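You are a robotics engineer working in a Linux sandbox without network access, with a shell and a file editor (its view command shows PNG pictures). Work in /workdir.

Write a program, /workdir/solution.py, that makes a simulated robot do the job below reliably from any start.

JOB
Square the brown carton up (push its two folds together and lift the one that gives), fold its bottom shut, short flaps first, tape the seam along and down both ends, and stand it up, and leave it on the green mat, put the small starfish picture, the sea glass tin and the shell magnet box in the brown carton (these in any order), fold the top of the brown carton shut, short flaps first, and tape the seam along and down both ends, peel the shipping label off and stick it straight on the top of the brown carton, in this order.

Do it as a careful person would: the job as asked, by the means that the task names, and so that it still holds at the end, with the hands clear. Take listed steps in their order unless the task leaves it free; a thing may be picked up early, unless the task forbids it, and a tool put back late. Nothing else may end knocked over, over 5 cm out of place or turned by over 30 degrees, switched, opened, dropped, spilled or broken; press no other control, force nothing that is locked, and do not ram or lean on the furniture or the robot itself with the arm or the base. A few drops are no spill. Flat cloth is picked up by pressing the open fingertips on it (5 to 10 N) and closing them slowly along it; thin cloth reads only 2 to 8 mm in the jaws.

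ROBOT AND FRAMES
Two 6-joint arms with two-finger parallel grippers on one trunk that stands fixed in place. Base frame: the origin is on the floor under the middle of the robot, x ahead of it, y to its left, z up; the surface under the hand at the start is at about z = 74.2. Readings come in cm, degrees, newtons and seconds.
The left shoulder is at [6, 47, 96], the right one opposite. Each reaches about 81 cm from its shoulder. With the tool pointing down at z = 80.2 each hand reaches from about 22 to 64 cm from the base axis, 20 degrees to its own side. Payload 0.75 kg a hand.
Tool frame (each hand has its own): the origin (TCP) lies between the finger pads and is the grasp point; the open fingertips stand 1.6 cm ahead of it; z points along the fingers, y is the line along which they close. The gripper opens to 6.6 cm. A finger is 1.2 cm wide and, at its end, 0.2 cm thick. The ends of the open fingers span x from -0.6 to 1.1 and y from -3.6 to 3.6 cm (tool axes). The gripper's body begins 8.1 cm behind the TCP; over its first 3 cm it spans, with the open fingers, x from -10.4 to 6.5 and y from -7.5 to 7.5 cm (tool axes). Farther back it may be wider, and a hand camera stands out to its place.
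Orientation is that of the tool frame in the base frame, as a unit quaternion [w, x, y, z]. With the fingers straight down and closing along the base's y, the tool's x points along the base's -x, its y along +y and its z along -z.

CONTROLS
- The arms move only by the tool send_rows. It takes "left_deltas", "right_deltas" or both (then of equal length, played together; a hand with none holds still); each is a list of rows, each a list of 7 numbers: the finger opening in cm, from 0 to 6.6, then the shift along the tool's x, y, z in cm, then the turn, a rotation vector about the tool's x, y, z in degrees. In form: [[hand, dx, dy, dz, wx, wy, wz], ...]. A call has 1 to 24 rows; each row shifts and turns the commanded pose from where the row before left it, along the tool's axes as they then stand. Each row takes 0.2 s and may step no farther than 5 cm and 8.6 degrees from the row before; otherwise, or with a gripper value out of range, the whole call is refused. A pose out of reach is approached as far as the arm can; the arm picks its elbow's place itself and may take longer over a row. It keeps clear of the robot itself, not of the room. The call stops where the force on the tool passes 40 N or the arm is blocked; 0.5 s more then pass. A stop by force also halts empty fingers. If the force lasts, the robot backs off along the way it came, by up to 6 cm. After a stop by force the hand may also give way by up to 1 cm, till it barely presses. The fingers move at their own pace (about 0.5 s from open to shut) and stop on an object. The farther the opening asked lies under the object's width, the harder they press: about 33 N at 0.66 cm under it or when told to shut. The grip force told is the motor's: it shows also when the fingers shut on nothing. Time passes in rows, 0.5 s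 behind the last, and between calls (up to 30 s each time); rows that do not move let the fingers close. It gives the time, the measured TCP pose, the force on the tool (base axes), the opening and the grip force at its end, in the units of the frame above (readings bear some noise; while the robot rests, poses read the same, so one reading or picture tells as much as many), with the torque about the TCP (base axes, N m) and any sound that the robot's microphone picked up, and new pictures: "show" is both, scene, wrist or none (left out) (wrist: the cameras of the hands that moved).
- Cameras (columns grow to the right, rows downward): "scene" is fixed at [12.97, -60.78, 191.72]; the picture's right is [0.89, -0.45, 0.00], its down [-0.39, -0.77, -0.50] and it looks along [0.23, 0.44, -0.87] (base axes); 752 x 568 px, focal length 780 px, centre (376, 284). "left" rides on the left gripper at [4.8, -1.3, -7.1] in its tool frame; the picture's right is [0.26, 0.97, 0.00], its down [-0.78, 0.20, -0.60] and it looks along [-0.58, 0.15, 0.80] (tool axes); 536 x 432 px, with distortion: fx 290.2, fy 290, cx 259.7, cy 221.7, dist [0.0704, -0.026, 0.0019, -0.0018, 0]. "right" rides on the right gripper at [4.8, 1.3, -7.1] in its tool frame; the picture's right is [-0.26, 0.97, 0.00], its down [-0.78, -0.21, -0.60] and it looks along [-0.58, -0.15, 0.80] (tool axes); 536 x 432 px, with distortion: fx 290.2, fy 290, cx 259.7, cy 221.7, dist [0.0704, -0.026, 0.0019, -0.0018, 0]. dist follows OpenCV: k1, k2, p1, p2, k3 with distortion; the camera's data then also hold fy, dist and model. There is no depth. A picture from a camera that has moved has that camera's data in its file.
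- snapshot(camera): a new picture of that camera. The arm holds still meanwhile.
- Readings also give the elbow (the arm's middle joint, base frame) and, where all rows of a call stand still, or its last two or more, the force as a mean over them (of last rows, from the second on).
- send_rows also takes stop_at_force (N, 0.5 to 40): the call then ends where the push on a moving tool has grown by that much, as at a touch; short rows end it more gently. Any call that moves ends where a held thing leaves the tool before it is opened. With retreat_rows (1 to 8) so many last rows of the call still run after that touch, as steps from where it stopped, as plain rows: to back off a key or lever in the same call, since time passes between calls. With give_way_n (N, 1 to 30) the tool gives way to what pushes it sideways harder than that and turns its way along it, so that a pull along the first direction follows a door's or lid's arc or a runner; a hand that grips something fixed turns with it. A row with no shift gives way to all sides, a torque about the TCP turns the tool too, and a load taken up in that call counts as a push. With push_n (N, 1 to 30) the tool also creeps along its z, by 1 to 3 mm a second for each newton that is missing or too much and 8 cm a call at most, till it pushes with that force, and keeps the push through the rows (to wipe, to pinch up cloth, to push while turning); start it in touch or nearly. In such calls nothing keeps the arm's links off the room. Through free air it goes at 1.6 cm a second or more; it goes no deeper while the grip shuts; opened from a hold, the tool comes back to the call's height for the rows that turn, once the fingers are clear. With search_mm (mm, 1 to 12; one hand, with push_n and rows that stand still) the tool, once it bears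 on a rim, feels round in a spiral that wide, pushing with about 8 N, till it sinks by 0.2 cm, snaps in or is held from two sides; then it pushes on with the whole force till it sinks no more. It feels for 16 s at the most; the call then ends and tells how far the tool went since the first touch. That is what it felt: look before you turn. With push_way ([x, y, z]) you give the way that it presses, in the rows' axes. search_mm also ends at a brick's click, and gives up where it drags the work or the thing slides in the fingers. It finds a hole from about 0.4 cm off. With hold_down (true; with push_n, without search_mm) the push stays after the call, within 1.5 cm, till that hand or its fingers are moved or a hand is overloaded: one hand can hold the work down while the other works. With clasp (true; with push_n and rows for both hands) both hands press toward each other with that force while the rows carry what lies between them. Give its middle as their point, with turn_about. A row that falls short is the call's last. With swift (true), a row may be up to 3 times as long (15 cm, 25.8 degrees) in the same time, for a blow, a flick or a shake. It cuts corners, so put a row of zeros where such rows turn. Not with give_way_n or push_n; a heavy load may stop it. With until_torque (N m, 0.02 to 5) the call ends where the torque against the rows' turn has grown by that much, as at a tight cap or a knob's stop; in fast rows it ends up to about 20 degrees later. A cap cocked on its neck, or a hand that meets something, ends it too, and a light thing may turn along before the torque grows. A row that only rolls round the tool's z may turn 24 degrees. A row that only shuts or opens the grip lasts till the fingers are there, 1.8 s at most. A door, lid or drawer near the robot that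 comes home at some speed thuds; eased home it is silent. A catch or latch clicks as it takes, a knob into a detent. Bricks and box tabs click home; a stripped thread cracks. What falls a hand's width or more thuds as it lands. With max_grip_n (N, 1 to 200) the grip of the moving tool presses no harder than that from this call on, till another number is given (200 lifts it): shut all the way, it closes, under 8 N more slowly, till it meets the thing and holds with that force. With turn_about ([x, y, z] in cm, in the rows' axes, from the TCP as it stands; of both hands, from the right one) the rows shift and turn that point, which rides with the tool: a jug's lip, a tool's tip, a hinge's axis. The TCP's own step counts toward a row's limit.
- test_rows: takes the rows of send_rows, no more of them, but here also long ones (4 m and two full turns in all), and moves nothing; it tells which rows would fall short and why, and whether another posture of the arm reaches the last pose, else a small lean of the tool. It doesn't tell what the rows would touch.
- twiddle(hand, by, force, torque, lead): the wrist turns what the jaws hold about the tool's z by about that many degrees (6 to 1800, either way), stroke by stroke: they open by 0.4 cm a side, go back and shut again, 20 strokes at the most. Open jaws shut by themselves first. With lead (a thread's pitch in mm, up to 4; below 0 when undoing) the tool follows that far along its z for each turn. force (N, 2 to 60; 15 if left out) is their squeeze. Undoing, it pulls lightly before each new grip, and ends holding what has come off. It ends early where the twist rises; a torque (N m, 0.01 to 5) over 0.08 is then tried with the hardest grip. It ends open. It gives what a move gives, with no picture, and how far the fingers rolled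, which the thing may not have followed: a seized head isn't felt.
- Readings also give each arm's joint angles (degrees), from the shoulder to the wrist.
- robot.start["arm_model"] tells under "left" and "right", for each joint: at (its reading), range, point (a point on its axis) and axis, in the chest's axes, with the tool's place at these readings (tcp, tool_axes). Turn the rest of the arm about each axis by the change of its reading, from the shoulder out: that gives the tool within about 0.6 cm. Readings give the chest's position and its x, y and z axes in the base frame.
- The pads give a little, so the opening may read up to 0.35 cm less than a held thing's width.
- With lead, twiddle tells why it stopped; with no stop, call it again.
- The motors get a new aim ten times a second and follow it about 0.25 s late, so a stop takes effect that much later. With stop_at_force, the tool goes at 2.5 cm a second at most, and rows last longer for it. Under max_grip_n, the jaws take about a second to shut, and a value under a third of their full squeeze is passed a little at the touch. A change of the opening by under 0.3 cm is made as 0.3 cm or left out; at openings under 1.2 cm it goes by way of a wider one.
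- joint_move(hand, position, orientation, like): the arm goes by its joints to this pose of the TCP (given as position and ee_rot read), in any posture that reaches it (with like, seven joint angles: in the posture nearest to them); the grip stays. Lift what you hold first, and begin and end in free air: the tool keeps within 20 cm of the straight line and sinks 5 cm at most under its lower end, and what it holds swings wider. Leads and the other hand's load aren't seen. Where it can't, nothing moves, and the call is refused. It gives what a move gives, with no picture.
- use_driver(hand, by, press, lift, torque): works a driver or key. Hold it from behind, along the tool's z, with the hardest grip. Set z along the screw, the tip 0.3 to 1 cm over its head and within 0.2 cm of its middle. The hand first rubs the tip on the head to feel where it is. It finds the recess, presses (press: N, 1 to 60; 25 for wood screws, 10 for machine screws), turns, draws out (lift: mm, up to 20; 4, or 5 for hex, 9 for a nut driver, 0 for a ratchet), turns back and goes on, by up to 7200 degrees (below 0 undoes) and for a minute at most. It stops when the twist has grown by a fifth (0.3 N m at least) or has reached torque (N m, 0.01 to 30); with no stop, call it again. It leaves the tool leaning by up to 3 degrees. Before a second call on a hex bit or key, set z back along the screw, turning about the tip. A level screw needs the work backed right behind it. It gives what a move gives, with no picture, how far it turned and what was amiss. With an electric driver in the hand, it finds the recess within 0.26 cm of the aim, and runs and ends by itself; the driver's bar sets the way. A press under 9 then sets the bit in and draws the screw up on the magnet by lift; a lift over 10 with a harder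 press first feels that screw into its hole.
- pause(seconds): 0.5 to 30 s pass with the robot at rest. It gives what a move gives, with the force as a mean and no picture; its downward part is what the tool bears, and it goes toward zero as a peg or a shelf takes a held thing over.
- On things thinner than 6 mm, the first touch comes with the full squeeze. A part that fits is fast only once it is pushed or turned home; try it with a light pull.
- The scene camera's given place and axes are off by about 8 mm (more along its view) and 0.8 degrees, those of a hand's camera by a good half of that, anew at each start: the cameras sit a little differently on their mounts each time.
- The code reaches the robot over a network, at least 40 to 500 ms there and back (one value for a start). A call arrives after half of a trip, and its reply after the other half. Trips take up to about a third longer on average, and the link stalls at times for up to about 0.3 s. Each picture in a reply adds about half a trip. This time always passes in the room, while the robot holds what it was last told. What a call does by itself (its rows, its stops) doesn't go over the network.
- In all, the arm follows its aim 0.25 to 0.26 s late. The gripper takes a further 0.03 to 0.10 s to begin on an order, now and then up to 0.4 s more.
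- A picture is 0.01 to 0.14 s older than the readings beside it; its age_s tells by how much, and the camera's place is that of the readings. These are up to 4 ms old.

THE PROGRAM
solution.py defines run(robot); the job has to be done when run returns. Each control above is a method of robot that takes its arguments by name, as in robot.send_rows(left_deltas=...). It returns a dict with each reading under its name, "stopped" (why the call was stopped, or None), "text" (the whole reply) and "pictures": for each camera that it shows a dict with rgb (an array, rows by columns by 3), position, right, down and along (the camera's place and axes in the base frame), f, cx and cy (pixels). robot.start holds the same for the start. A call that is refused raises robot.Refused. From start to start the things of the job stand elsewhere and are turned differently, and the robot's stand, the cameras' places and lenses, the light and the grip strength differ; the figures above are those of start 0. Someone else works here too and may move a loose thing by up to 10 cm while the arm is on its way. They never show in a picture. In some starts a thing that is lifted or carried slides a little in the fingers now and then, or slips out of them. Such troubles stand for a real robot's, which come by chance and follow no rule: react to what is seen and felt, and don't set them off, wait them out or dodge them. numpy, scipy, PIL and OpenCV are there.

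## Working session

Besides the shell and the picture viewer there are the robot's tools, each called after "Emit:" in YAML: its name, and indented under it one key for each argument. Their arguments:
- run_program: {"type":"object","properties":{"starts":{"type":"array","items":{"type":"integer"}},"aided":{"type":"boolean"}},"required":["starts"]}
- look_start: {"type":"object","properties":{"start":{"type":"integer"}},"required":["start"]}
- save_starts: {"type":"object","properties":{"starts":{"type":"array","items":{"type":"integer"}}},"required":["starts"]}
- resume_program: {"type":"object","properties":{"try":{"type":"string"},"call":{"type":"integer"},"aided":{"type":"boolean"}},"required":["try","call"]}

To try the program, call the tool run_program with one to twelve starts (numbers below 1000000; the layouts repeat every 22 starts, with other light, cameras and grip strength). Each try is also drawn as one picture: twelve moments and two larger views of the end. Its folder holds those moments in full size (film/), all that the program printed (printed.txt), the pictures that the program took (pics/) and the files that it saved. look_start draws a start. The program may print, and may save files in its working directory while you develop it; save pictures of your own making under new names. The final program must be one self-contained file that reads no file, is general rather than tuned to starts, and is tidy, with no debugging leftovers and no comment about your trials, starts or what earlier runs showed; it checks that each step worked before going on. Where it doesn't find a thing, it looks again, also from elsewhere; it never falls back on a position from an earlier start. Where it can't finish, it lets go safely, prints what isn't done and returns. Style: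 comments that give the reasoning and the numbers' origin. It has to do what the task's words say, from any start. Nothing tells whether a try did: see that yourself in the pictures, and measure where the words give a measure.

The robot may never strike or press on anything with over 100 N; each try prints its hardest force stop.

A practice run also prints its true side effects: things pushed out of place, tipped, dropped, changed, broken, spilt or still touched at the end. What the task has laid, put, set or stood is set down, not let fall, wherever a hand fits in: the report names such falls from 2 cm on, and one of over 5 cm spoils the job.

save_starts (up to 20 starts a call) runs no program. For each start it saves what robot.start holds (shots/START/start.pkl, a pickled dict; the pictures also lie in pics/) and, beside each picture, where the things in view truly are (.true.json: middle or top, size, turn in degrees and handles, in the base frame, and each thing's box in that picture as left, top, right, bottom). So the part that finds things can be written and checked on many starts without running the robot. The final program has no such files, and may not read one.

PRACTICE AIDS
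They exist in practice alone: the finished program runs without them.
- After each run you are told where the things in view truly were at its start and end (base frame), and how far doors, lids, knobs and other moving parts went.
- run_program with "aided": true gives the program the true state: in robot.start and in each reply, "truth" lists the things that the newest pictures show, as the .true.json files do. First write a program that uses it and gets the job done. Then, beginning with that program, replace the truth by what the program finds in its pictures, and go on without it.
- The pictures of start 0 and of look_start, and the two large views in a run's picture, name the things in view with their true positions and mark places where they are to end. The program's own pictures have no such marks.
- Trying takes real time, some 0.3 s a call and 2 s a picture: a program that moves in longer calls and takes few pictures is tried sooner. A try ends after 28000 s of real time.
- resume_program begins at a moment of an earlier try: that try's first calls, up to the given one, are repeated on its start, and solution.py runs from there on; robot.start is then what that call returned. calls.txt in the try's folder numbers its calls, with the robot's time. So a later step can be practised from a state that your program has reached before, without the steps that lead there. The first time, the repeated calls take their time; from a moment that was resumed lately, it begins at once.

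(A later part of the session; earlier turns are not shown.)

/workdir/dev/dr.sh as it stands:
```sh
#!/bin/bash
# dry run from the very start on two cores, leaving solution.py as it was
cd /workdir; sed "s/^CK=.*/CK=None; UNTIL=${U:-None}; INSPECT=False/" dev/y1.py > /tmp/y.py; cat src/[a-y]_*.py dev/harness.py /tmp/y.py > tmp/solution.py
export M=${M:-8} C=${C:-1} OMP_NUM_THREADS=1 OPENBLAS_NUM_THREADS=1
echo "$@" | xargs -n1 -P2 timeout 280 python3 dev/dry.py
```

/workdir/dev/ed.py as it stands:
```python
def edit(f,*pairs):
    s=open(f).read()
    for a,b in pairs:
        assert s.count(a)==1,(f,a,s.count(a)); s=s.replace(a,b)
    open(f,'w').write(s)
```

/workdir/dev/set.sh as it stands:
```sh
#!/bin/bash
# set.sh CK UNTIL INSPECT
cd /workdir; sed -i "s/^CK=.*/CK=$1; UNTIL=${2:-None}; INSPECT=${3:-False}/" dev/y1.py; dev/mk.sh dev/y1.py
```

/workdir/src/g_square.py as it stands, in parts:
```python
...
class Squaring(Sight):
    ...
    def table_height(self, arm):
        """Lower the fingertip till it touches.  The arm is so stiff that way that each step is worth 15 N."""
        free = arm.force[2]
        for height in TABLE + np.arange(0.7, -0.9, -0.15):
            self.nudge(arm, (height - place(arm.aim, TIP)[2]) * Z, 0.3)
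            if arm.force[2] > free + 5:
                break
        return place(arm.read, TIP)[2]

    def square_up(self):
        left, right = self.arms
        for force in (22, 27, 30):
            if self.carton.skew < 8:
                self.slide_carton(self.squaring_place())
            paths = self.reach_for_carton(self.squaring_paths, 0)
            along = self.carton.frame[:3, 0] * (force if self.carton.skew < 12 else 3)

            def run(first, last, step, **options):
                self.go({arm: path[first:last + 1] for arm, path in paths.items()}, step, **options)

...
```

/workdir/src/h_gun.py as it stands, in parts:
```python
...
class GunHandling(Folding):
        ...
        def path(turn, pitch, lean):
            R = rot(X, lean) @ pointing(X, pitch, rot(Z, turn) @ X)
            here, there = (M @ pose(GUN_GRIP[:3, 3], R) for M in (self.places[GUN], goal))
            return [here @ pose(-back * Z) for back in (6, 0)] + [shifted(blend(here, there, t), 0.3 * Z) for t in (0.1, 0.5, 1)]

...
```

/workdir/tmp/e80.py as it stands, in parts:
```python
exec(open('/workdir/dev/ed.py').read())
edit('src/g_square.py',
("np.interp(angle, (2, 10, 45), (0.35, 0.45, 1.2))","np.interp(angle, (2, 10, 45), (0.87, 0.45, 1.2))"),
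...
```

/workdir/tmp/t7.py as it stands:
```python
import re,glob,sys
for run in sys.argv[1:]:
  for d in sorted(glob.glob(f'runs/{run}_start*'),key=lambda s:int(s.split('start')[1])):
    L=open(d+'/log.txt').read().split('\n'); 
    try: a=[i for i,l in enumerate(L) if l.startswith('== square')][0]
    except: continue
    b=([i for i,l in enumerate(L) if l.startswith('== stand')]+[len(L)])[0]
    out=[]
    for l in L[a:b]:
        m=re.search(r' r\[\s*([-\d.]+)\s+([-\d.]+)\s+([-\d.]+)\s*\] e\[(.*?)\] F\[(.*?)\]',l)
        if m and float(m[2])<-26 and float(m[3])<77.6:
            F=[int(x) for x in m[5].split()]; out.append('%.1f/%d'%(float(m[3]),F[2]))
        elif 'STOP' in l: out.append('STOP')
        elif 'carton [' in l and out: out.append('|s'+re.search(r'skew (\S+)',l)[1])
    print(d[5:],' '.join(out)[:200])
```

Emit:
run_program:
  starts: [45,69,31,28,29,39,41,47,55]
  aided: true

```text
start 45: the program ran to its end; ended at 447 s after 215 calls; force stops 0; side effects: none; picture: runs/083_start45/film.png
truly, at the start (base frame, cm): green mat top [42.8, -1.5, 74.2], turned -90.0 degrees; small starfish picture middle [38.2, 24.7, 75.7], turned 41.0 degrees; brown carton inside top [42.4, -3.4, 82.0], turned -98.0 degrees; shell magnet box middle [48.2, 39.5, 75.6], turned 144.0 degrees; shipping label middle [64.7, 28.0, 81.5], turned -97.0 degrees; brown carton front bottom flap middle [38.0, -2.7, 74.4], turned to 0.0 degrees (shut 90.0, open 0.0); brown carton left bottom flap middle [38.9, 0.7, 75.0], turned to 0.0 degrees (shut 90.0, open 0.0); brown carton back bottom flap middle [35.9, -17.6, 75.3], turned to 0.0 degrees (shut 90.0, open 0.0); brown carton right bottom flap middle [35.8, -21.1, 74.6], turned to -0.0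 degrees (shut 90.0, open 0.0); label feeder middle [67.3, 27.7, 77.7], turned -97.0 degrees; brown carton left wall middle [47.1, -0.5, 75.0], turned to 2.0 degrees (shut 90.0, open 0.0); brown carton back wall middle [44.4, -18.8, 75.3], turned to 178.0 degrees (shut 90.0, open 0.0); brown carton right wall middle [43.9, -22.3, 74.6], turned to 2.0 degrees (shut 90.0, open 0.0); brown carton left top flap middle [55.2, -1.7, 75.0], turned to 0.0 degrees (shut 90.0, open 0.0); brown carton front top flap middle [55.1, -5.2, 74.4], turned to 0.0 degrees (shut 90.0, open 0.0); brown carton back top flap middle [53.0, -20.1, 75.3], turned to 0.0 degrees (shut 90.0, open 0.0)
truly, at the end (base frame, cm): brown carton middle [42.0, -5.9, 74.4], turned -116.0 degrees; green mat top [42.8, -1.5, 74.2], turned -90.0 degrees; small starfish picture middle [38.2, 24.7, 75.7], turned 41.0 degrees; sea glass tin middle [32.6, 38.0, 75.8], turned 125.0 degrees; shell magnet box middle [48.2, 39.5, 75.6], turned 144.0 degrees; shipping label middle [64.7, 28.0, 81.5], turned -97.0 degrees
truly, parts that move: brown carton front bottom flap turns from 90 (shut) to 0 (open) degrees: 0 at the start, 0 to 0.3 on the way, 0.3 at the end; brown carton left bottom flap turns from 90 (shut) to 0 (open) degrees: 0 at the start, 0 to 0 on the way, 0 at the end; brown carton back bottom flap turns from 90 (shut) to 0 (open) degrees: 0 at the start, 0 to 0 on the way, 0 at the end; brown carton right bottom flap turns from 90 (shut) to 0 (open) degrees: -0 at the start, -0 to 0.3 on the way, 0.3 at the end; brown carton left wall turns from 90 (shut) to 0 (open) degrees: 2 at the start, 2 to 125.3 on the way, 69.7 at the end; brown carton back wall turns from 90 (shut) to 0 (open) degrees: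 178 at the start, 54.7 to 178 on the way, 110.3 at the end; brown carton right wall turns from 90 (shut) to 0 (open) degrees: 2 at the start, 2 to 125.3 on the way, 69.7 at the end; brown carton left top flap turns from 90 (shut) to 0 (open) degrees: 0 at the start, 0 to 0 on the way, 0 at the end

start 69: the program ran to its end; ended at 325 s after 142 calls; force stops 0; side effects: none; picture: runs/083_start69/film.png
truly, at the start (base frame, cm): brown carton middle [46.1, -3.0, 74.4], turned -112.0 degrees; green mat top [42.8, -1.5, 74.2], turned -90.0 degrees; small starfish picture middle [28.0, 27.9, 75.6], turned 35.0 degrees; brown carton inside top [42.3, -1.4, 82.0], turned -112.0 degrees; sea glass tin middle [40.2, 39.9, 75.8], turned -37.0 degrees; shell magnet box middle [47.4, 26.9, 75.6], turned 166.0 degrees; shipping label middle [67.1, 25.9, 81.5], turned -105.0 degrees; brown carton front bottom flap middle [38.2, 0.3, 74.4], turned to 0.0 degrees (shut 90.0, open 0.0); brown carton left bottom flap middle [39.9, 3.4, 75.0], turned to 0.0 degrees (shut 90.0, open 0.0); brown carton back bottom flap middle [32.5, -13.5, 75.3], turned to 0.0 degrees (shut 90.0, open 0.0); brown carton left wall middle [47.5, 0.3, 75.0], turned to 2.0 degrees (shut 90.0, open 0.0); brown carton back wall middle [40.4, -16.8, 75.3], turned to 178.0 degrees (shut 90.0, open 0.0); brown carton right bottom flap middle [31.5, -16.9, 74.6], turned to -0.0 degrees (shut 90.0, open 0.0); brown carton right wall middle [39.1, -20.1, 74.6], turned to 2.0 degrees (shut 90.0, open 0.0); brown carton left top flap middle [55.1, -2.8, 75.0], turned to 0.0 degrees (shut 90.0, open 0.0); brown carton front top flap middle [54.1, -6.2, 74.4], turned to 0.0 degrees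 (shut 90.0, open 0.0)
truly, at the end (base frame, cm): brown carton middle [43.4, -3.5, 74.4], turned -109.0 degrees; small starfish picture middle [28.0, 27.9, 75.6], turned 35.0 degrees; sea glass tin middle [40.2, 39.9, 75.8], turned -37.0 degrees; shell magnet box middle [47.4, 26.9, 75.6], turned 166.0 degrees; shipping label middle [67.1, 25.9, 81.5], turned -105.0 degrees
truly, parts that move: brown carton front bottom flap turns from 90 (shut) to 0 (open) degrees: 0 at the start, 0 to 0.1 on the way, 0.1 at the end; brown carton left bottom flap turns from 90 (shut) to 0 (open) degrees: 0 at the start, 0 to 0 on the way, 0 at the end; brown carton back bottom flap turns from 90 (shut) to 0 (open) degrees: 0 at the start, 0 to 0 on the way, 0 at the end; brown carton left wall turns from 90 (shut) to 0 (open) degrees: 2 at the start, 2 to 126.8 on the way, 78.2 at the end; brown carton back wall turns from 90 (shut) to 0 (open) degrees: 178 at the start, 53.2 to 178 on the way, 101.8 at the end; brown carton right bottom flap turns from 90 (shut) to 0 (open) degrees: -0 at the start, -0 to -0 on the way, -0 at the end; brown carton right wall turns from 90 (shut) to 0 (open) degrees: 2 at the start, 2 to 126.8 on the way, 78.2 at the end; brown carton left top flap turns from 90 (shut) to 0 (open) degrees: 0 at the start, 0 to 0 on the way, 0 at the end

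start 31: the program ran to its end; ended at 313 s after 157 calls; force stops 0; side effects: none; picture: runs/083_start31/film.png
truly, at the start (base frame, cm): brown carton middle [39.0, 5.4, 74.4], turned -100.0 degrees; green mat top [37.8, -1.5, 74.2], turned -90.0 degrees; small starfish picture middle [23.9, 28.3, 75.6], turned 3.0 degrees; brown carton inside top [34.9, 6.1, 82.0], turned -100.0 degrees; sea glass tin middle [33.1, 40.5, 75.8], turned 101.0 degrees; shell magnet box middle [52.8, 42.5, 75.6], turned 115.0 degrees; shipping label middle [48.2, 29.4, 81.5], turned -91.0 degrees; brown carton front bottom flap middle [30.5, 6.9, 74.4], turned to 0.0 degrees (shut 90.0, open 0.0); brown carton left bottom flap middle [31.5, 10.3, 75.0], turned to 0.0 degrees (shut 90.0, open 0.0); brown carton back bottom flap middle [27.9, -7.9, 75.3], turned to 0.0 degrees (shut 90.0, open 0.0); brown carton left wall middle [39.6, 8.9, 75.0], turned to 2.0 degrees (shut 90.0, open 0.0); brown carton back wall middle [36.4, -9.4, 75.3], turned to 178.0 degrees (shut 90.0, open 0.0); brown carton right bottom flap middle [27.7, -11.4, 74.6], turned to -0.0 degrees (shut 90.0, open 0.0); brown carton right wall middle [35.8, -12.8, 74.6], turned to 2.0 degrees (shut 90.0, open 0.0); label feeder middle [50.8, 29.3, 77.7], turned -91.0 degrees; brown carton left top flap middle [47.7, 7.4, 75.0], turned to 0.0 degrees (shut 90.0, open 0.0)
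truly, at the end (base frame, cm): brown carton middle [43.1, -3.4, 74.4], turned -111.0 degrees; small starfish picture middle [23.9, 28.3, 75.6], turned 3.0 degrees; sea glass tin middle [33.1, 40.5, 75.8], turned 101.0 degrees; shell magnet box middle [52.8, 42.5, 75.6], turned 115.0 degrees; shipping label middle [48.2, 29.4, 81.5], turned -91.0 degrees
truly, parts that move: brown carton front bottom flap turns from 90 (shut) to 0 (open) degrees: 0 at the start, 0 to 0.2 on the way, 0.2 at the end; brown carton left bottom flap turns from 90 (shut) to 0 (open) degrees: 0 at the start, 0 to 0 on the way, 0 at the end; brown carton back bottom flap turns from 90 (shut) to 0 (open) degrees: 0 at the start, 0 to 0 on the way, 0 at the end; brown carton left wall turns from 90 (shut) to 0 (open) degrees: 2 at the start, 2 to 127.9 on the way, 78.7 at the end; brown carton back wall turns from 90 (shut) to 0 (open) degrees: 178 at the start, 52.1 to 178 on the way, 101.4 at the end; brown carton right bottom flap turns from 90 (shut) to 0 (open) degrees: -0 at the start, -0 to -0 on the way, 0 at the end; brown carton right wall turns from 90 (shut) to 0 (open) degrees: 2 at the start, 2 to 127.9 on the way, 78.7 at the end; brown carton left top flap turns from 90 (shut) to 0 (open) degrees: 0 at the start, 0 to 0 on the way, 0 at the end

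start 28: the program ran to its end; ended at 289 s after 140 calls; force stops 0; side effects: none; picture: runs/083_start28/film.png
truly, at the start (base frame, cm): brown carton middle [38.2, -3.2, 74.4], turned -108.0 degrees; green mat top [42.8, -1.5, 74.2], turned -90.0 degrees; small starfish picture middle [34.2, 30.6, 75.6], turned -16.0 degrees; brown carton inside top [34.2, -1.9, 82.0], turned -108.0 degrees; sea glass tin middle [32.0, 41.7, 75.8], turned 108.0 degrees; shell magnet box middle [52.8, 41.6, 75.6], turned -60.0 degrees; shipping label middle [60.0, 28.3, 81.5], turned -117.0 degrees; brown carton left bottom flap middle [31.5, 2.7, 75.0], turned to 0.0 degrees (shut 90.0, open 0.0); brown carton front bottom flap middle [30.0, -0.5, 74.4], turned to 0.0 degrees (shut 90.0, open 0.0); brown carton left wall middle [39.3, 0.1, 75.0], turned to 2.0 degrees (shut 90.0, open 0.0); brown carton back bottom flap middle [25.2, -14.7, 75.3], turned to 0.0 degrees (shut 90.0, open 0.0); brown carton back wall middle [33.4, -17.4, 75.3], turned to 178.0 degrees (shut 90.0, open 0.0); brown carton left top flap middle [47.1, -2.5, 75.0], turned to 0.0 degrees (shut 90.0, open 0.0); brown carton front top flap middle [46.4, -5.9, 74.4], turned to 0.0 degrees (shut 90.0, open 0.0); brown carton back top flap middle [41.6, -20.2, 75.3], turned to 0.0 degrees (shut 90.0, open 0.0); label feeder middle [62.4, 27.1, 77.7], turned -117.0 degrees
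truly, at the end (base frame, cm): brown carton middle [41.2, -5.8, 74.4], turned -115.0 degrees; green mat top [42.8, -1.5, 74.2], turned -90.0 degrees; small starfish picture middle [34.2, 30.6, 75.6], turned -16.0 degrees; sea glass tin middle [32.0, 41.7, 75.8], turned 108.0 degrees; shell magnet box middle [52.8, 41.6, 75.6], turned -60.0 degrees; shipping label middle [60.0, 28.3, 81.5], turned -117.0 degrees
truly, parts that move: brown carton left bottom flap turns from 90 (shut) to 0 (open) degrees: 0 at the start, 0 to 0 on the way, 0 at the end; brown carton front bottom flap turns from 90 (shut) to 0 (open) degrees: 0 at the start, 0 to 0.1 on the way, 0.1 at the end; brown carton left wall turns from 90 (shut) to 0 (open) degrees: 2 at the start, 2 to 126.2 on the way, 76.9 at the end; brown carton back bottom flap turns from 90 (shut) to 0 (open) degrees: 0 at the start, 0 to 0 on the way, 0 at the end; brown carton back wall turns from 90 (shut) to 0 (open) degrees: 178 at the start, 53.8 to 178 on the way, 103.1 at the end; brown carton left top flap turns from 90 (shut) to 0 (open) degrees: 0 at the start, 0 to 0 on the way, 0 at the end; brown carton front top flap turns from 90 (shut) to 0 (open) degrees: 0 at the start, 0 to 0.1 on the way, 0.1 at the end; brown carton back top flap turns from 90 (shut) to 0 (open) degrees: 0 at the start, 0 to 0 on the way, 0 at the end

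start 29: the program ran to its end; ended at 271 s after 132 calls; force stops 0; side effects: none; picture: runs/083_start29/film.png
truly, at the start (base frame, cm): brown carton middle [47.6, -3.5, 74.4], turned -98.0 degrees; green mat top [47.8, -6.5, 74.2], turned -90.0 degrees; small starfish picture middle [34.0, 24.7, 75.6], turned -88.0 degrees; brown carton inside top [43.4, -2.9, 82.0], turned -98.0 degrees; sea glass tin middle [33.1, 36.7, 75.8], turned 51.0 degrees; shell magnet box middle [43.6, 24.9, 75.6], turned -105.0 degrees; shipping label middle [67.3, 18.4, 81.5], turned -74.0 degrees; brown carton back bottom flap middle [37.0, -17.1, 75.3], turned to 0.0 degrees (shut 90.0, open 0.0); brown carton front bottom flap middle [39.0, -2.3, 74.4], turned to 0.0 degrees (shut 90.0, open 0.0); brown carton left bottom flap middle [39.9, 1.1, 75.0], turned to 0.0 degrees (shut 90.0, open 0.0); brown carton back wall middle [45.5, -18.3, 75.3], turned to 178.0 degrees (shut 90.0, open 0.0); brown carton left wall middle [48.1, 0.0, 75.0], turned to 2.0 degrees (shut 90.0, open 0.0); brown carton back top flap middle [54.1, -19.5, 75.3], turned to 0.0 degrees (shut 90.0, open 0.0); brown carton front top flap middle [56.1, -4.7, 74.4], turned to 0.0 degrees (shut 90.0, open 0.0); brown carton left top flap middle [56.2, -1.1, 75.0], turned to 0.0 degrees (shut 90.0, open 0.0); blue tape gun middle [49.0, -42.3, 76.9], turned 17.0 degrees
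truly, at the end (base frame, cm): brown carton middle [44.6, -2.2, 74.4], turned -108.0 degrees; green mat top [47.8, -6.5, 74.2], turned -90.0 degrees; small starfish picture middle [34.0, 24.7, 75.6], turned -88.0 degrees; sea glass tin middle [33.1, 36.7, 75.8], turned 51.0 degrees; shell magnet box middle [43.6, 24.9, 75.6], turned -105.0 degrees; shipping label middle [67.3, 18.4, 81.5], turned -74.0 degrees
truly, parts that move: brown carton back bottom flap turns from 90 (shut) to 0 (open) degrees: 0 at the start, 0 to 0 on the way, 0 at the end; brown carton front bottom flap turns from 90 (shut) to 0 (open) degrees: 0 at the start, 0 to 0.1 on the way, 0.1 at the end; brown carton left bottom flap turns from 90 (shut) to 0 (open) degrees: 0 at the start, 0 to 0 on the way, 0 at the end; brown carton back wall turns from 90 (shut) to 0 (open) degrees: 178 at the start, 54.7 to 178 on the way, 111.2 at the end; brown carton left wall turns from 90 (shut) to 0 (open) degrees: 2 at the start, 2 to 125.3 on the way, 68.8 at the end; brown carton back top flap turns from 90 (shut) to 0 (open) degrees: 0 at the start, 0 to 0 on the way, 0 at the end; brown carton front top flap turns from 90 (shut) to 0 (open) degrees: 0 at the start, 0 to 0.1 on the way, 0.1 at the end; brown carton left top flap turns from 90 (shut) to 0 (open) degrees: 0 at the start, 0 to 0 on the way, 0 at the end

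start 39: the program ran to its end; ended at 309 s after 145 calls; force stops 0; side effects: none; picture: runs/083_start39/film.png
truly, at the start (base frame, cm): brown carton middle [46.0, -0.2, 74.4], turned -97.0 degrees; green mat top [47.8, -6.5, 74.2], turned -90.0 degrees; small starfish picture middle [65.2, 37.0, 75.6], turned -107.0 degrees; brown carton inside top [41.8, 0.4, 82.0], turned -97.0 degrees; sea glass tin middle [31.9, 31.3, 75.8], turned -121.0 degrees; shell magnet box middle [50.1, 37.3, 75.6], turned 76.0 degrees; shipping label middle [69.1, 20.8, 81.5], turned -96.0 degrees; brown carton back bottom flap middle [35.6, -14.0, 75.3], turned to 0.0 degrees (shut 90.0, open 0.0); brown carton front bottom flap middle [37.4, 0.9, 74.4], turned to 0.0 degrees (shut 90.0, open 0.0); brown carton left bottom flap middle [38.2, 4.3, 75.0], turned to 0.0 degrees (shut 90.0, open 0.0); brown carton right bottom flap middle [35.6, -17.5, 74.6], turned to -0.0 degrees (shut 90.0, open 0.0); brown carton back wall middle [44.2, -15.0, 75.3], turned to 178.0 degrees (shut 90.0, open 0.0); brown carton left wall middle [46.4, 3.3, 75.0], turned to 2.0 degrees (shut 90.0, open 0.0); brown carton right wall middle [43.8, -18.5, 74.6], turned to 2.0 degrees (shut 90.0, open 0.0); brown carton back top flap middle [52.8, -16.1, 75.3], turned to 0.0 degrees (shut 90.0, open 0.0); brown carton left top flap middle [54.6, 2.3, 75.0], turned to 0.0 degrees (shut 90.0, open 0.0)
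truly, at the end (base frame, cm): brown carton middle [43.5, -2.9, 74.4], turned -107.0 degrees; green mat top [47.8, -6.5, 74.2], turned -90.0 degrees; small starfish picture middle [65.2, 37.0, 75.6], turned -107.0 degrees; sea glass tin middle [31.9, 31.3, 75.8], turned -121.0 degrees; shell magnet box middle [50.1, 37.3, 75.6], turned 76.0 degrees; shipping label middle [69.1, 20.8, 81.5], turned -96.0 degrees
truly, parts that move: brown carton back bottom flap turns from 90 (shut) to 0 (open) degrees: 0 at the start, 0 to 0 on the way, 0 at the end; brown carton front bottom flap turns from 90 (shut) to 0 (open) degrees: 0 at the start, 0 to 0.1 on the way, 0.1 at the end; brown carton left bottom flap turns from 90 (shut) to 0 (open) degrees: 0 at the start, 0 to 0 on the way, 0 at the end; brown carton right bottom flap turns from 90 (shut) to 0 (open) degrees: -0 at the start, -0 to -0 on the way, -0 at the end; brown carton back wall turns from 90 (shut) to 0 (open) degrees: 178 at the start, 54.4 to 178 on the way, 106.3 at the end; brown carton left wall turns from 90 (shut) to 0 (open) degrees: 2 at the start, 2 to 125.6 on the way, 73.7 at the end; brown carton right wall turns from 90 (shut) to 0 (open) degrees: 2 at the start, 2 to 125.6 on the way, 73.7 at the end; brown carton back top flap turns from 90 (shut) to 0 (open) degrees: 0 at the start, 0 to 0 on the way, 0 at the end

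start 41: the program ran to its end; ended at 331 s after 135 calls; force stops 0; side effects: none; picture: runs/083_start41/film.png
truly, at the start (base frame, cm): brown carton middle [46.4, 6.1, 74.4], turned -113.0 degrees; green mat top [42.8, -1.5, 74.2], turned -90.0 degrees; small starfish picture middle [43.0, 29.3, 75.6], turned -148.0 degrees; brown carton inside top [42.5, 7.7, 82.0], turned -113.0 degrees; sea glass tin middle [34.6, 41.6, 75.8], turned 145.0 degrees; shell magnet box middle [29.5, 25.5, 75.6], turned 100.0 degrees; shipping label middle [58.1, 30.9, 81.5], turned -81.0 degrees; brown carton back bottom flap middle [32.5, -4.3, 75.3], turned to 0.0 degrees (shut 90.0, open 0.0); brown carton right bottom flap middle [31.5, -7.7, 74.6], turned to -0.0 degrees (shut 90.0, open 0.0); brown carton back wall middle [40.5, -7.7, 75.3], turned to 178.0 degrees (shut 90.0, open 0.0); brown carton right wall middle [39.1, -11.0, 74.6], turned to 2.0 degrees (shut 90.0, open 0.0); brown carton front bottom flap middle [38.4, 9.5, 74.4], turned to 0.0 degrees (shut 90.0, open 0.0); brown carton left bottom flap middle [40.2, 12.5, 75.0], turned to 0.0 degrees (shut 90.0, open 0.0); brown carton back top flap middle [48.4, -11.1, 75.3], turned to 0.0 degrees (shut 90.0, open 0.0); brown carton left wall middle [47.7, 9.3, 75.0], turned to 2.0 degrees (shut 90.0, open 0.0); brown carton right top flap middle [46.7, -14.2, 74.6], turned to -0.0 degrees (shut 90.0, open 0.0)
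truly, at the end (base frame, cm): brown carton middle [43.9, -4.6, 74.4], turned -116.0 degrees; small starfish picture middle [43.0, 29.3, 75.6], turned -148.0 degrees; sea glass tin middle [34.6, 41.6, 75.8], turned 145.0 degrees; shell magnet box middle [29.5, 25.5, 75.6], turned 100.0 degrees; shipping label middle [58.1, 30.9, 81.5], turned -81.0 degrees
truly, parts that move: brown carton back bottom flap turns from 90 (shut) to 0 (open) degrees: 0 at the start, 0 to 0 on the way, 0 at the end; brown carton right bottom flap turns from 90 (shut) to 0 (open) degrees: -0 at the start, -0 to -0 on the way, 0 at the end; brown carton back wall turns from 90 (shut) to 0 (open) degrees: 178 at the start, 56.4 to 178 on the way, 110.7 at the end; brown carton right wall turns from 90 (shut) to 0 (open) degrees: 2 at the start, 2 to 123.6 on the way, 69.3 at the end; brown carton front bottom flap turns from 90 (shut) to 0 (open) degrees: 0 at the start, 0 to 0.1 on the way, 0.1 at the end; brown carton left bottom flap turns from 90 (shut) to 0 (open) degrees: 0 at the start, 0 to 0 on the way, 0 at the end; brown carton back top flap turns from 90 (shut) to 0 (open) degrees: 0 at the start, 0 to 0 on the way, 0 at the end; brown carton left wall turns from 90 (shut) to 0 (open) degrees: 2 at the start, 2 to 123.6 on the way, 69.3 at the end

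start 47: the program ran to its end; ended at 290 s after 134 calls; force stops 0; side effects: none; picture: runs/083_start47/film.png
truly, at the start (base frame, cm): brown carton middle [46.1, -3.0, 74.4], turned -112.0 degrees; green mat top [42.8, -1.5, 74.2], turned -90.0 degrees; small starfish picture middle [28.0, 27.9, 75.6], turned 35.0 degrees; brown carton inside top [42.3, -1.4, 82.0], turned -112.0 degrees; sea glass tin middle [40.2, 39.9, 75.8], turned -37.0 degrees; shell magnet box middle [47.4, 26.9, 75.6], turned 166.0 degrees; shipping label middle [67.1, 25.9, 81.5], turned -105.0 degrees; brown carton back bottom flap middle [32.5, -13.5, 75.3], turned to 0.0 degrees (shut 90.0, open 0.0); brown carton right bottom flap middle [31.5, -16.9, 74.6], turned to -0.0 degrees (shut 90.0, open 0.0); brown carton back wall middle [40.4, -16.8, 75.3], turned to 178.0 degrees (shut 90.0, open 0.0); brown carton front bottom flap middle [38.2, 0.3, 74.4], turned to 0.0 degrees (shut 90.0, open 0.0); brown carton right wall middle [39.1, -20.1, 74.6], turned to 2.0 degrees (shut 90.0, open 0.0); brown carton left bottom flap middle [39.9, 3.4, 75.0], turned to 0.0 degrees (shut 90.0, open 0.0); brown carton left wall middle [47.5, 0.3, 75.0], turned to 2.0 degrees (shut 90.0, open 0.0); brown carton back top flap middle [48.4, -20.1, 75.3], turned to 0.0 degrees (shut 90.0, open 0.0); brown carton right top flap middle [46.7, -23.2, 74.6], turned to -0.0 degrees (shut 90.0, open 0.0)
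truly, at the end (base frame, cm): brown carton middle [43.9, -2.5, 74.4], turned -110.0 degrees; small starfish picture middle [28.0, 27.9, 75.6], turned 35.0 degrees; sea glass tin middle [40.2, 39.9, 75.8], turned -37.0 degrees; shell magnet box middle [47.4, 26.9, 75.6], turned 166.0 degrees; shipping label middle [67.1, 25.9, 81.5], turned -105.0 degrees
truly, parts that move: brown carton back bottom flap turns from 90 (shut) to 0 (open) degrees: 0 at the start, 0 to 0 on the way, 0 at the end; brown carton right bottom flap turns from 90 (shut) to 0 (open) degrees: -0 at the start, -0 to -0 on the way, -0 at the end; brown carton back wall turns from 90 (shut) to 0 (open) degrees: 178 at the start, 53.7 to 178 on the way, 108.1 at the end; brown carton front bottom flap turns from 90 (shut) to 0 (open) degrees: 0 at the start, 0 to 0.2 on the way, 0.2 at the end; brown carton right wall turns from 90 (shut) to 0 (open) degrees: 2 at the start, 2 to 126.3 on the way, 71.9 at the end; brown carton left bottom flap turns from 90 (shut) to 0 (open) degrees: 0 at the start, 0 to 0 on the way, 0 at the end; brown carton left wall turns from 90 (shut) to 0 (open) degrees: 2 at the start, 2 to 126.3 on the way, 71.9 at the end; brown carton back top flap turns from 90 (shut) to 0 (open) degrees: 0 at the start, 0 to 0 on the way, 0 at the end

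start 55: the program ran to its end; ended at 312 s after 148 calls; force stops 0; side effects: none; picture: runs/083_start55/film.png
truly, at the start (base frame, cm): brown carton middle [46.2, -2.1, 74.4], turned -84.0 degrees; green mat top [47.8, -6.5, 74.2], turned -90.0 degrees; small starfish picture middle [49.4, 43.0, 75.6], turned -138.0 degrees; brown carton inside top [42.0, -2.6, 82.0], turned -84.0 degrees; sea glass tin middle [40.4, 26.8, 75.8], turned -147.0 degrees; shell magnet box middle [51.3, 27.5, 75.6], turned -33.0 degrees; shipping label middle [62.7, 25.6, 81.5], turned -68.0 degrees; brown carton left bottom flap middle [37.6, 0.5, 75.0], turned to 0.0 degrees (shut 90.0, open 0.0); brown carton front bottom flap middle [37.6, -3.0, 74.4], turned to 0.0 degrees (shut 90.0, open 0.0); brown carton back bottom flap middle [39.2, -17.9, 75.3], turned to 0.0 degrees (shut 90.0, open 0.0); brown carton left wall middle [45.8, 1.4, 75.0], turned to 2.0 degrees (shut 90.0, open 0.0); label feeder middle [65.1, 26.6, 77.7], turned -68.0 degrees; brown carton right bottom flap middle [40.0, -21.4, 74.6], turned to -0.0 degrees (shut 90.0, open 0.0); brown carton back wall middle [47.8, -17.0, 75.3], turned to 178.0 degrees (shut 90.0, open 0.0); brown carton left top flap middle [54.0, 2.3, 75.0], turned to 0.0 degrees (shut 90.0, open 0.0); brown carton right wall middle [48.2, -20.5, 74.6], turned to 2.0 degrees (shut 90.0, open 0.0)
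truly, at the end (base frame, cm): brown carton middle [43.5, -3.3, 74.4], turned -106.0 degrees; green mat top [47.8, -6.5, 74.2], turned -90.0 degrees; small starfish picture middle [49.4, 43.0, 75.6], turned -138.0 degrees; sea glass tin middle [40.4, 26.8, 75.8], turned -147.0 degrees; shell magnet box middle [51.3, 27.5, 75.6], turned -33.0 degrees; shipping label middle [62.7, 25.6, 81.5], turned -68.0 degrees
truly, parts that move: brown carton left bottom flap turns from 90 (shut) to 0 (open) degrees: 0 at the start, 0 to 0 on the way, 0 at the end; brown carton front bottom flap turns from 90 (shut) to 0 (open) degrees: 0 at the start, 0 to 0.2 on the way, 0.2 at the end; brown carton back bottom flap turns from 90 (shut) to 0 (open) degrees: 0 at the start, 0 to 0 on the way, 0 at the end; brown carton left wall turns from 90 (shut) to 0 (open) degrees: 2 at the start, 2 to 124.8 on the way, 77 at the end; brown carton right bottom flap turns from 90 (shut) to 0 (open) degrees: -0 at the start, -0 to -0 on the way, 0 at the end; brown carton back wall turns from 90 (shut) to 0 (open) degrees: 178 at the start, 55.2 to 178 on the way, 103 at the end; brown carton left top flap turns from 90 (shut) to 0 (open) degrees: 0 at the start, 0 to 0 on the way, 0 at the end; brown carton right wall turns from 90 (shut) to 0 (open) degrees: 2 at the start, 2 to 124.8 on the way, 77 at the end
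```

```bash
cd /workdir; python3 tmp/t7.py 083; grep -h 'calib\|TROUBLE' runs/083_start*/log.txt | cut -c1-150; sed -n 1,14p runs/083_start45/log.txt | cut -c1-160
```

```text
083_start28 75.3/2 75.0/1 74.9/2 74.7/1 74.5/1 74.5/1 74.3/0 74.1/2 73.9/2 73.9/13 74.7/-1 74.4/0 74.5/0 76.2/-2 |s77
083_start29 75.6/2 74.8/2 74.6/1 74.5/1 74.3/2 74.2/1 74.1/0 74.0/4 74.0/11 74.3/-2 74.6/2 74.7/2 76.4/-2 |s69
083_start31 75.5/1 74.7/1 74.6/1 74.5/1 74.4/2 74.1/1 74.0/1 73.9/5 74.4/-1 74.2/1 74.4/3 76.0/-2 |s78
083_start39 75.3/1 75.1/2 74.9/2 74.6/2 75.3/-3 75.0/2 75.1/3 77.1/0 |s73
083_start41 75.7/2 74.6/1 74.5/1 74.4/2 74.3/2 74.2/2 74.2/15 74.5/-1 74.7/2 74.8/2 76.6/-1 |s69
083_start45 75.6/2 74.9/1 74.6/2 74.5/1 74.4/1 74.2/2 74.1/1 74.0/1 73.9/4 73.9/15 74.4/-3 74.5/1 74.7/2 76.4/-1 |s4 |s4 |s4 |s4 75.9/1 74.6/0 74.4/2 74.3/1 74.2/1 74.1/0 73.9/4 73.9/21 74.2/-1 74.4/1 74.6/4 76.4
083_start47 75.6/1 74.7/1 74.6/1 74.5/2 74.3/2 74.2/2 74.1/5 74.1/12 74.5/-2 74.6/1 74.8/0 76.8/-2 |s71
083_start55 75.3/2 74.9/2 74.8/2 74.6/2 74.5/2 74.4/1 74.2/1 74.1/7 74.8/-2 74.3/10 74.6/2 76.5/-2 |s76
083_start69 75.4/1 74.7/2 74.5/2 74.4/2 74.2/1 74.1/1 74.0/7 74.5/-2 74.4/2 74.5/5 76.4/-2 |s77
   calib [5, 5] mat [-0.1 -0.1] -0.1 [-0.3 -0.   0.3  1.   0.6 -5.6] [ 1.3 -0.1 -0.2 -4.4  0.1  3.4]
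   calib [5, 5] mat [-0.4 -0.3] -0.5 [ 0.5 -0.2  0.5 -0.4 -1.2 -2.1] [ 0.5 -0.5  0.1 -1.8  2.7  0.2]
   calib [5, 5] mat [0.5 0. ] -0.0 [ 0.2  0.  -0.6 -1.  -1.  -4.8] [-0.4  0.  -0.5  0.9 -0.   1.9]
   calib [5, 5] mat [-0.  0.] 0.3 [ 1.  -0.1  0.5 -2.6 -1.9  1.1] [-1.7 -0.1 -0.1  4.2  1.9 -0.8]
   calib [5, 5] mat [-0.6 -0.4] -0.3 [-0.4  0.1  0.1  2.7  0.4 -1.4] [ 0.7  0.4 -0.3 -3.   2.5  1.3]
   calib [5, 5] mat [ 0.  -0.3] -0.1 [-0.6 -0.2 -0.4  1.1  1.5 -2.1] [ 0.8  0.1 -0.4 -3.5  0.7  5. ]
   calib [5, 5] mat [-0.   0.2] 0.3 [-0.  -0.2 -0.1 -0.1  0.2 -0.1] [-1.  -0.2  0.6  4.7 -1.3  0.8]
   calib [5, 5] mat [ 0.1 -0.4] -0.4 [ 0.9  0.4 -0.1 -2.1 -2.1  3.9] [-0.2  0.3  0.2 -0.2  1.5  2.1]
   calib [5, 5] mat [0.3 0.4] 0.4 [-0.5 -0.2  0.  -0.   0.2  0.3] [-1.4  0.   0.2  4.7 -1.2 -0. ]
start None 
== start call 0 t 0
   carton [45.9 -11.6] turn -97.8 skew 2 [0 0 0 0] err [0.3 -0.2] turn 0.2 skew 0 (stale) agree 0.94 misfit 11038 cpu 0.8
    T 
   calib [5, 5] mat [ 0.  -0.3] -0.1 [-0.6 -0.2 -0.4  1.1  1.5 -2.1] [ 0.8  0.1 -0.4 -3.5  0.7  5. ]
   carton [45.5 -11.6] turn -98.1 skew 3 [0 0 0 0] err [-0.1 -0.2] turn -0.1 skew 1 agree 0.99 misfit 1930 cpu 9.7
    T  C[46.6, -4.0, 74.4] y-98 t0
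== survey call 74 t 169
   spot starfish picture 0.88 [38.  24.4] 40 err [-0.3 -0. ] -1
   spot shell magnet box 0.50 [36.5 20.7] -140 err [-11.8 -18.5] 76
   spot sea glass tin 0.96 [32.6 37.7] -1 err [-0.1  0. ] -126
   spot shipping label none 0.00
   spot starfish picture 0.86 [38.1 24.4] 40 err [-0.2  0. ] -1
   spot shell magnet box 0.93 [48.2 39.3] 144 err [-0.1  0.1] 0
```

```bash
cd /workdir; python3 - <<'E'
import sys; sys.path.insert(0,'dev')
from ed import edit
edit('src/g_square.py',
('''        free = arm.force[2]
''',''),
('if arm.force[2] > free + 5:','if arm.force[2] > 6:  # friction alone reads up to 3 N'))
E
awk '/^== square/{p=1} p{print} /^== stand/{exit}' runs/083_start45/log.txt | grep -v '^1[0-9][0-9]  r\|^2[0-9][0-9]  r' | cut -c1-170 | head -60
```

```text
== square call 95 t 214
   carton [46.1 -11.8] turn -100.8 skew 3 [0 0 0 0] err [0.6 -0.1] turn -2.8 skew 1 agree 0.99 misfit 1063 cpu 0.8
    T lw:2 C[46.6, -4.3, 74.4] y-98 t0
105  l[48.1 -1.7 81.5] e[0.1 0.3 0.4] F[-3  3  0] g0.00 r[ 44.3 -22.6  81.5] e[0.2 0.  0.4] F[ 2  2 -1] g0.00
106  l[48.1 -1.7 75.5] e[0.1 0.3 0.4] F[0 1 2] g0.00 r[ 44.5 -22.5  75.6] e[0.4 0.1 0.5] F[0 0 1] g0.00
107  l[48.2 -1.8 75.4] e[0.2 0.2 0.3] F[ 1 -1 14] g0.00 r[ 44.5 -22.5  75.5] e[0.4 0.1 0.4] F[1 2 5] g0.00
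108  l[44.7 -0.2 75.5] e[0.2 0.4 0.4] F[ 5 -3  3] g0.00 r[ 37.8 -20.4  75.5] e[ 0.5 -0.1  0.4] F[4 1 2] g0.00
    T lw:2 C[42.9, -2.7, 74.4] y-105 t0
109  l[44.1 -0.  75.5] e[-0.3  0.6 -0.4] F[ 2 -1 -3] g0.00 r[ 37.4 -20.6  75.9] e[ 0.2 -0.2 -0. ] F[ 1  0 -2] g0.00
    T lw:2 C[42.6, -2.6, 74.4] y-104 t0
110  l[44.3 -0.3 81. ] e[-0.1  0.3 -0.1] F[ 1  0 -2] g0.00 r[ 37.6 -20.3  81.4] e[0.3 0.1 0.3] F[-1  0 -2] g0.00
   carton [40.6 -9.7] turn -103.4 skew 3 [0 0 0 0] err [-0.1 0.2] turn 0.6 skew 1 agree 0.98 misfit 611 cpu 0.9
   carton [40.6 -9.7] turn -103.1 skew 3 [0 0 0 0] err [-0.2 0.2] turn 0.9 skew 1 agree 0.98 misfit 628 cpu 0.9
118  l[42.9  0.1 81.1] e[ 0.   0.1 -0. ] F[ 3 -4 -2] g0.00 r[ 38.3 -20.3  81.2] e[0.2 0.1 0.1] F[-1 -1  1] g0.00
119  l[43.   0.1 75.8] e[0.1 0.1 0.7] F[-2  3  6] g0.00 r[ 38.2 -20.5  75.3] e[ 0.1 -0.1  0.2] F[-4 -4 10] g0.00
    T lw:2 C[42.6, -2.6, 74.6] y-104 t1
120  l[43.   0.1 75.6] e[0.1 0.  0.5] F[ 0  1 13] g0.00 r[ 38.2 -20.4  75.3] e[ 0.1 -0.   0.2] F[-1 -3 23] g0.00
121  l[44.3 -0.5 75.4] e[-0.1  0.1  0.3] F[-3  5 12] g0.00 r[ 37.5 -20.5  75.4] e[ 0.3 -0.1  0.3] F[ 3  0 10] g0.00
    T lw:2 C[43.6, -3.1, 74.4] y-110 t0
122  l[44.3 -0.5 76. ] e[-0.1  0.1  0.1] F[ 0 -1 -2] g0.00 r[ 37.  -20.5  75.5] e[-0.3 -0.2 -0.4] F[ 0  1 -2] g0.00
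    T lw:2 C[43.6, -3.3, 74.4] y-111 t0
123  l[44.3 -0.4 81.1] e[-0.1  0.2 -0. ] F[ 0  1 -2] g0.00 r[ 37.2 -20.4  80.8] e[ 0.  -0.1 -0.3] F[ 0  0 -2] g0.00
   carton [40.9 -10.1] turn -109.6 skew 3 [0 0 0 0] err [-0.0 0.2] turn 1.5 skew 1 agree 0.98 misfit 663 cpu 0.8
   carton [40.9 -10.4] turn -109.8 skew 3 [0 0 0 0] err [-0.0 -0.1] turn 1.2 skew 1 agree 0.98 misfit 126 cpu 0.9
133  l[47.9  8.8 81.4] e[ 0.1 -0.   0.2] F[-3  2  1] g0.00 r[ 33.9 -29.9  80.5] e[0.1 0.  0. ] F[ 3  2 -2] g0.00
134  l[47.7  8.4 75.9] e[0.1 0.  0.2] F[-3  2  1] g0.00 r[ 34.  -29.8  75.6] e[ 0.  -0.3  0.1] F[-1 -1  2] g0.00
146  l[47.7  8.2 74.3] e[ 0.1 -0.1  0.1] F[-6  5  7] g0.00 r[ 34.1 -29.2  74.4] e[-0. -0. -0.] F[ 1  0 -3] g0.00
147  l[47.7  8.  74.3] e[0.5 0.7 0.1] F[-5  9 10] g0.00 r[ 34.6 -28.1  74.5] e[ 0.1 -0.1  0.1] F[-2 -1  1] g0.00
148  l[47.4  7.2 74.3] e[ 0.2 -0.   0.1] F[ 1 23  8] g0.00 r[ 34.9 -27.8  74.7] e[0.4 0.3 0.3] F[ -8 -22   2] g0.00
    T lw:2 C[43.7, -3.3, 74.4] y-110 t0
149  l[47.4  7.1 74.3] e[ 0.2 -0.1  0.1] F[ 2 24  7] g0.00 r[ 34.9 -27.7  76.4] e[ 0.2 -0.1 -0.2] F[ -8 -22  -1] g0.00
    T lw:2 C[43.7, -3.3, 74.9] y-110 t3
150  l[47.3  7.1 74.3] e[ 0.1 -0.1  0.1] F[-3  4  2] g0.00 r[ 35.2 -26.2  80.7] e[-0.  -0.1 -0.1] F[-1  0 -2] g0.00
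    T lw:2 C[43.8, -3.4, 74.4] y-110 t0
151  l[47.1  6.9 74.3] e[-0.1 -0.2  0.1] F[1 0 3] g0.00 r[ 39.2 -14.8  88.1] e[-0.1 -0.1  0. ] F[-3 -3 -1] g0.00
    T lw:2 C[43.7, -3.6, 74.4] y-110 t0
152  l[47.1  7.1 74.4] e[-0.1 -0.1  0.2] F[-4  0  5] g0.00 r[ 39.7 -13.6  88.3] e[-0.1 -0.2  0. ] F[-4 -3 -1] g0.00
    T lw:2 C[43.6, -3.5, 74.4] y-110 t0
153  l[45.7  3.2 86.5] e[-0.1  0.1 -0.7] F[-1  0 -2] g0.00 r[ 39.6 -13.6  88. ] e[-0.2 -0.2 -0.4] F[ 3  2 -1] g0.00
    T lw:2 C[43.4, -3.5, 74.4] y-110 t0
154  l[46.6  5.6 81.3] e[-0.1 -0.1 -0.1] F[0 0 1] g0.00 r[ 39.6 -13.6  88.4] e[-0.2 -0.1  0. ] F[-2 -3 -1] g0.00
155  l[47.9  9.1 77.4] e[ 0.   0.  -0.6] F[ 3 -1 -2] g0.00 r[ 37.5 -19.3  89.8] e[-0.2 -0.  -0.3] F[ 3  2 -1] g0.00
    T lw:2 C[43.5, -3.5, 74.4] y-110 t0
156  l[48.5 10.7 81.7] e[-0.  -0.1 -0.5] F[ 4 -2 -2] g0.00 r[ 36.8 -21.3  93.8] e[-0.2 -0.1 -0.3] F[ 0  0 -2] g0.00
   carton [40.8 -10.5] turn -109.5 skew 4 [0 0 0 0] err [-0.1 0.1] turn 0.6 skew 2 agree 0.99 misfit 1460 cpu 1.2
    T  C[43.5, -3.5, 74.4] y-110 t0
   carton [40.7 -10.5] turn -108.6 skew 4 [0 0 0 0] err [-0.3 -0.0] turn 1.5 skew 2 agree 0.98 misfit 655 cpu 0.9
    T lw:2 C[43.5, -3.5, 74.4] y-110 t0
171  l[43.9 -0.8 81.1] e[ 0.1  0.3 -0. ] F[ 4 -3 -1] g0.00 r[ 37.2 -20.7  81.1] e[ 0.1  0.3 -0. ] F[-1  0  0] g0.00
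172  l[43.9 -0.8 75.7] e[0.  0.2 0.6] F[-3  6  5] g0.00 r[ 37.3 -20.8  75.3] e[0.2 0.2 0.2] F[-4 -2 10] g0.00
    T lw:2 C[43.5, -3.5, 74.6] y-110 t1
173  l[44.  -0.9 75.8] e[0.1 0.1 0.7] F[-1  2 13] g0.00 r[ 37.3 -20.8  75.1] e[0.1 0.2 0. ] F[-3 -4 23] g0.00
    T lw:2 C[43.5, -3.5, 74.7] y-110 t2
174  l[43.1 -3.4 75.4] e[0.4 0.5 0.3] F[-2  5  8] g0.00 r[ 34.4 -22.4  75.4] e[0.5 0.6 0.3] F[4 5 6] g0.00
    T lw:2 C[42.4, -6.0, 74.4] y-116 t0
175  l[42.7 -3.7 75.9] e[ 0.   0.3 -0. ] F[ 2  0 -2] g0.00 r[ 33.9 -22.9  75.5] e[ 0.   0.1 -0.4] F[ 2  1 -3] g0.00
    T lw:2 C[42.1, -6.3, 74.4] y-116 t0
176  l[42.6 -3.7 80.8] e[-0.1  0.2 -0.3] F[ 0 -1 -2] g0.00 r[ 33.9 -22.7  80.7] e[ 0.   0.3 -0.4] F[ 0  0 -2] g0.00
   carton [38.7 -13.0] turn -115.0 skew 4 [0 0 0 0] err [-0.1 0.0] turn 1.0 skew 2 agree 0.98 misfit 787 cpu 0.4
   carton [38.6 -13.3] turn -114.7 skew 4 [0 0 0 0] err [-0.2 -0.3] turn 1.4 skew 2 agree 0.98 misfit 332 cpu 0.5
```

```bash
cd /workdir; sed -i 's/for force in (22, 27, 30):/for force in (24, 27, 30):/' src/g_square.py; rm -rf tmp/src_084; cp -r src tmp/src_084; D=2 C=-3 dev/dr.sh 1 8 2>&1 | cut -c1-200| tail -4; dev/set.sh None None False
```

```text
1 11s cpu == end call 478 t 1114 tw 3 4 4 1 0 7 2 2 turn_over.go.r:6/1.5/s57 turn_over.press.r:6/2.2/s75
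8 11s cpu == end call 514 t 1174 tw 3 3 4 2 1 7 2 2 square_up.go.l:2/2.2/s69 square_up.press.l:5/3.9/s69 fold_shut.fold_short_f.l:8/11.5/s47 turn_over.go.l:8/1.0/s47 turn_over.press.l:8/2.2/s68
```

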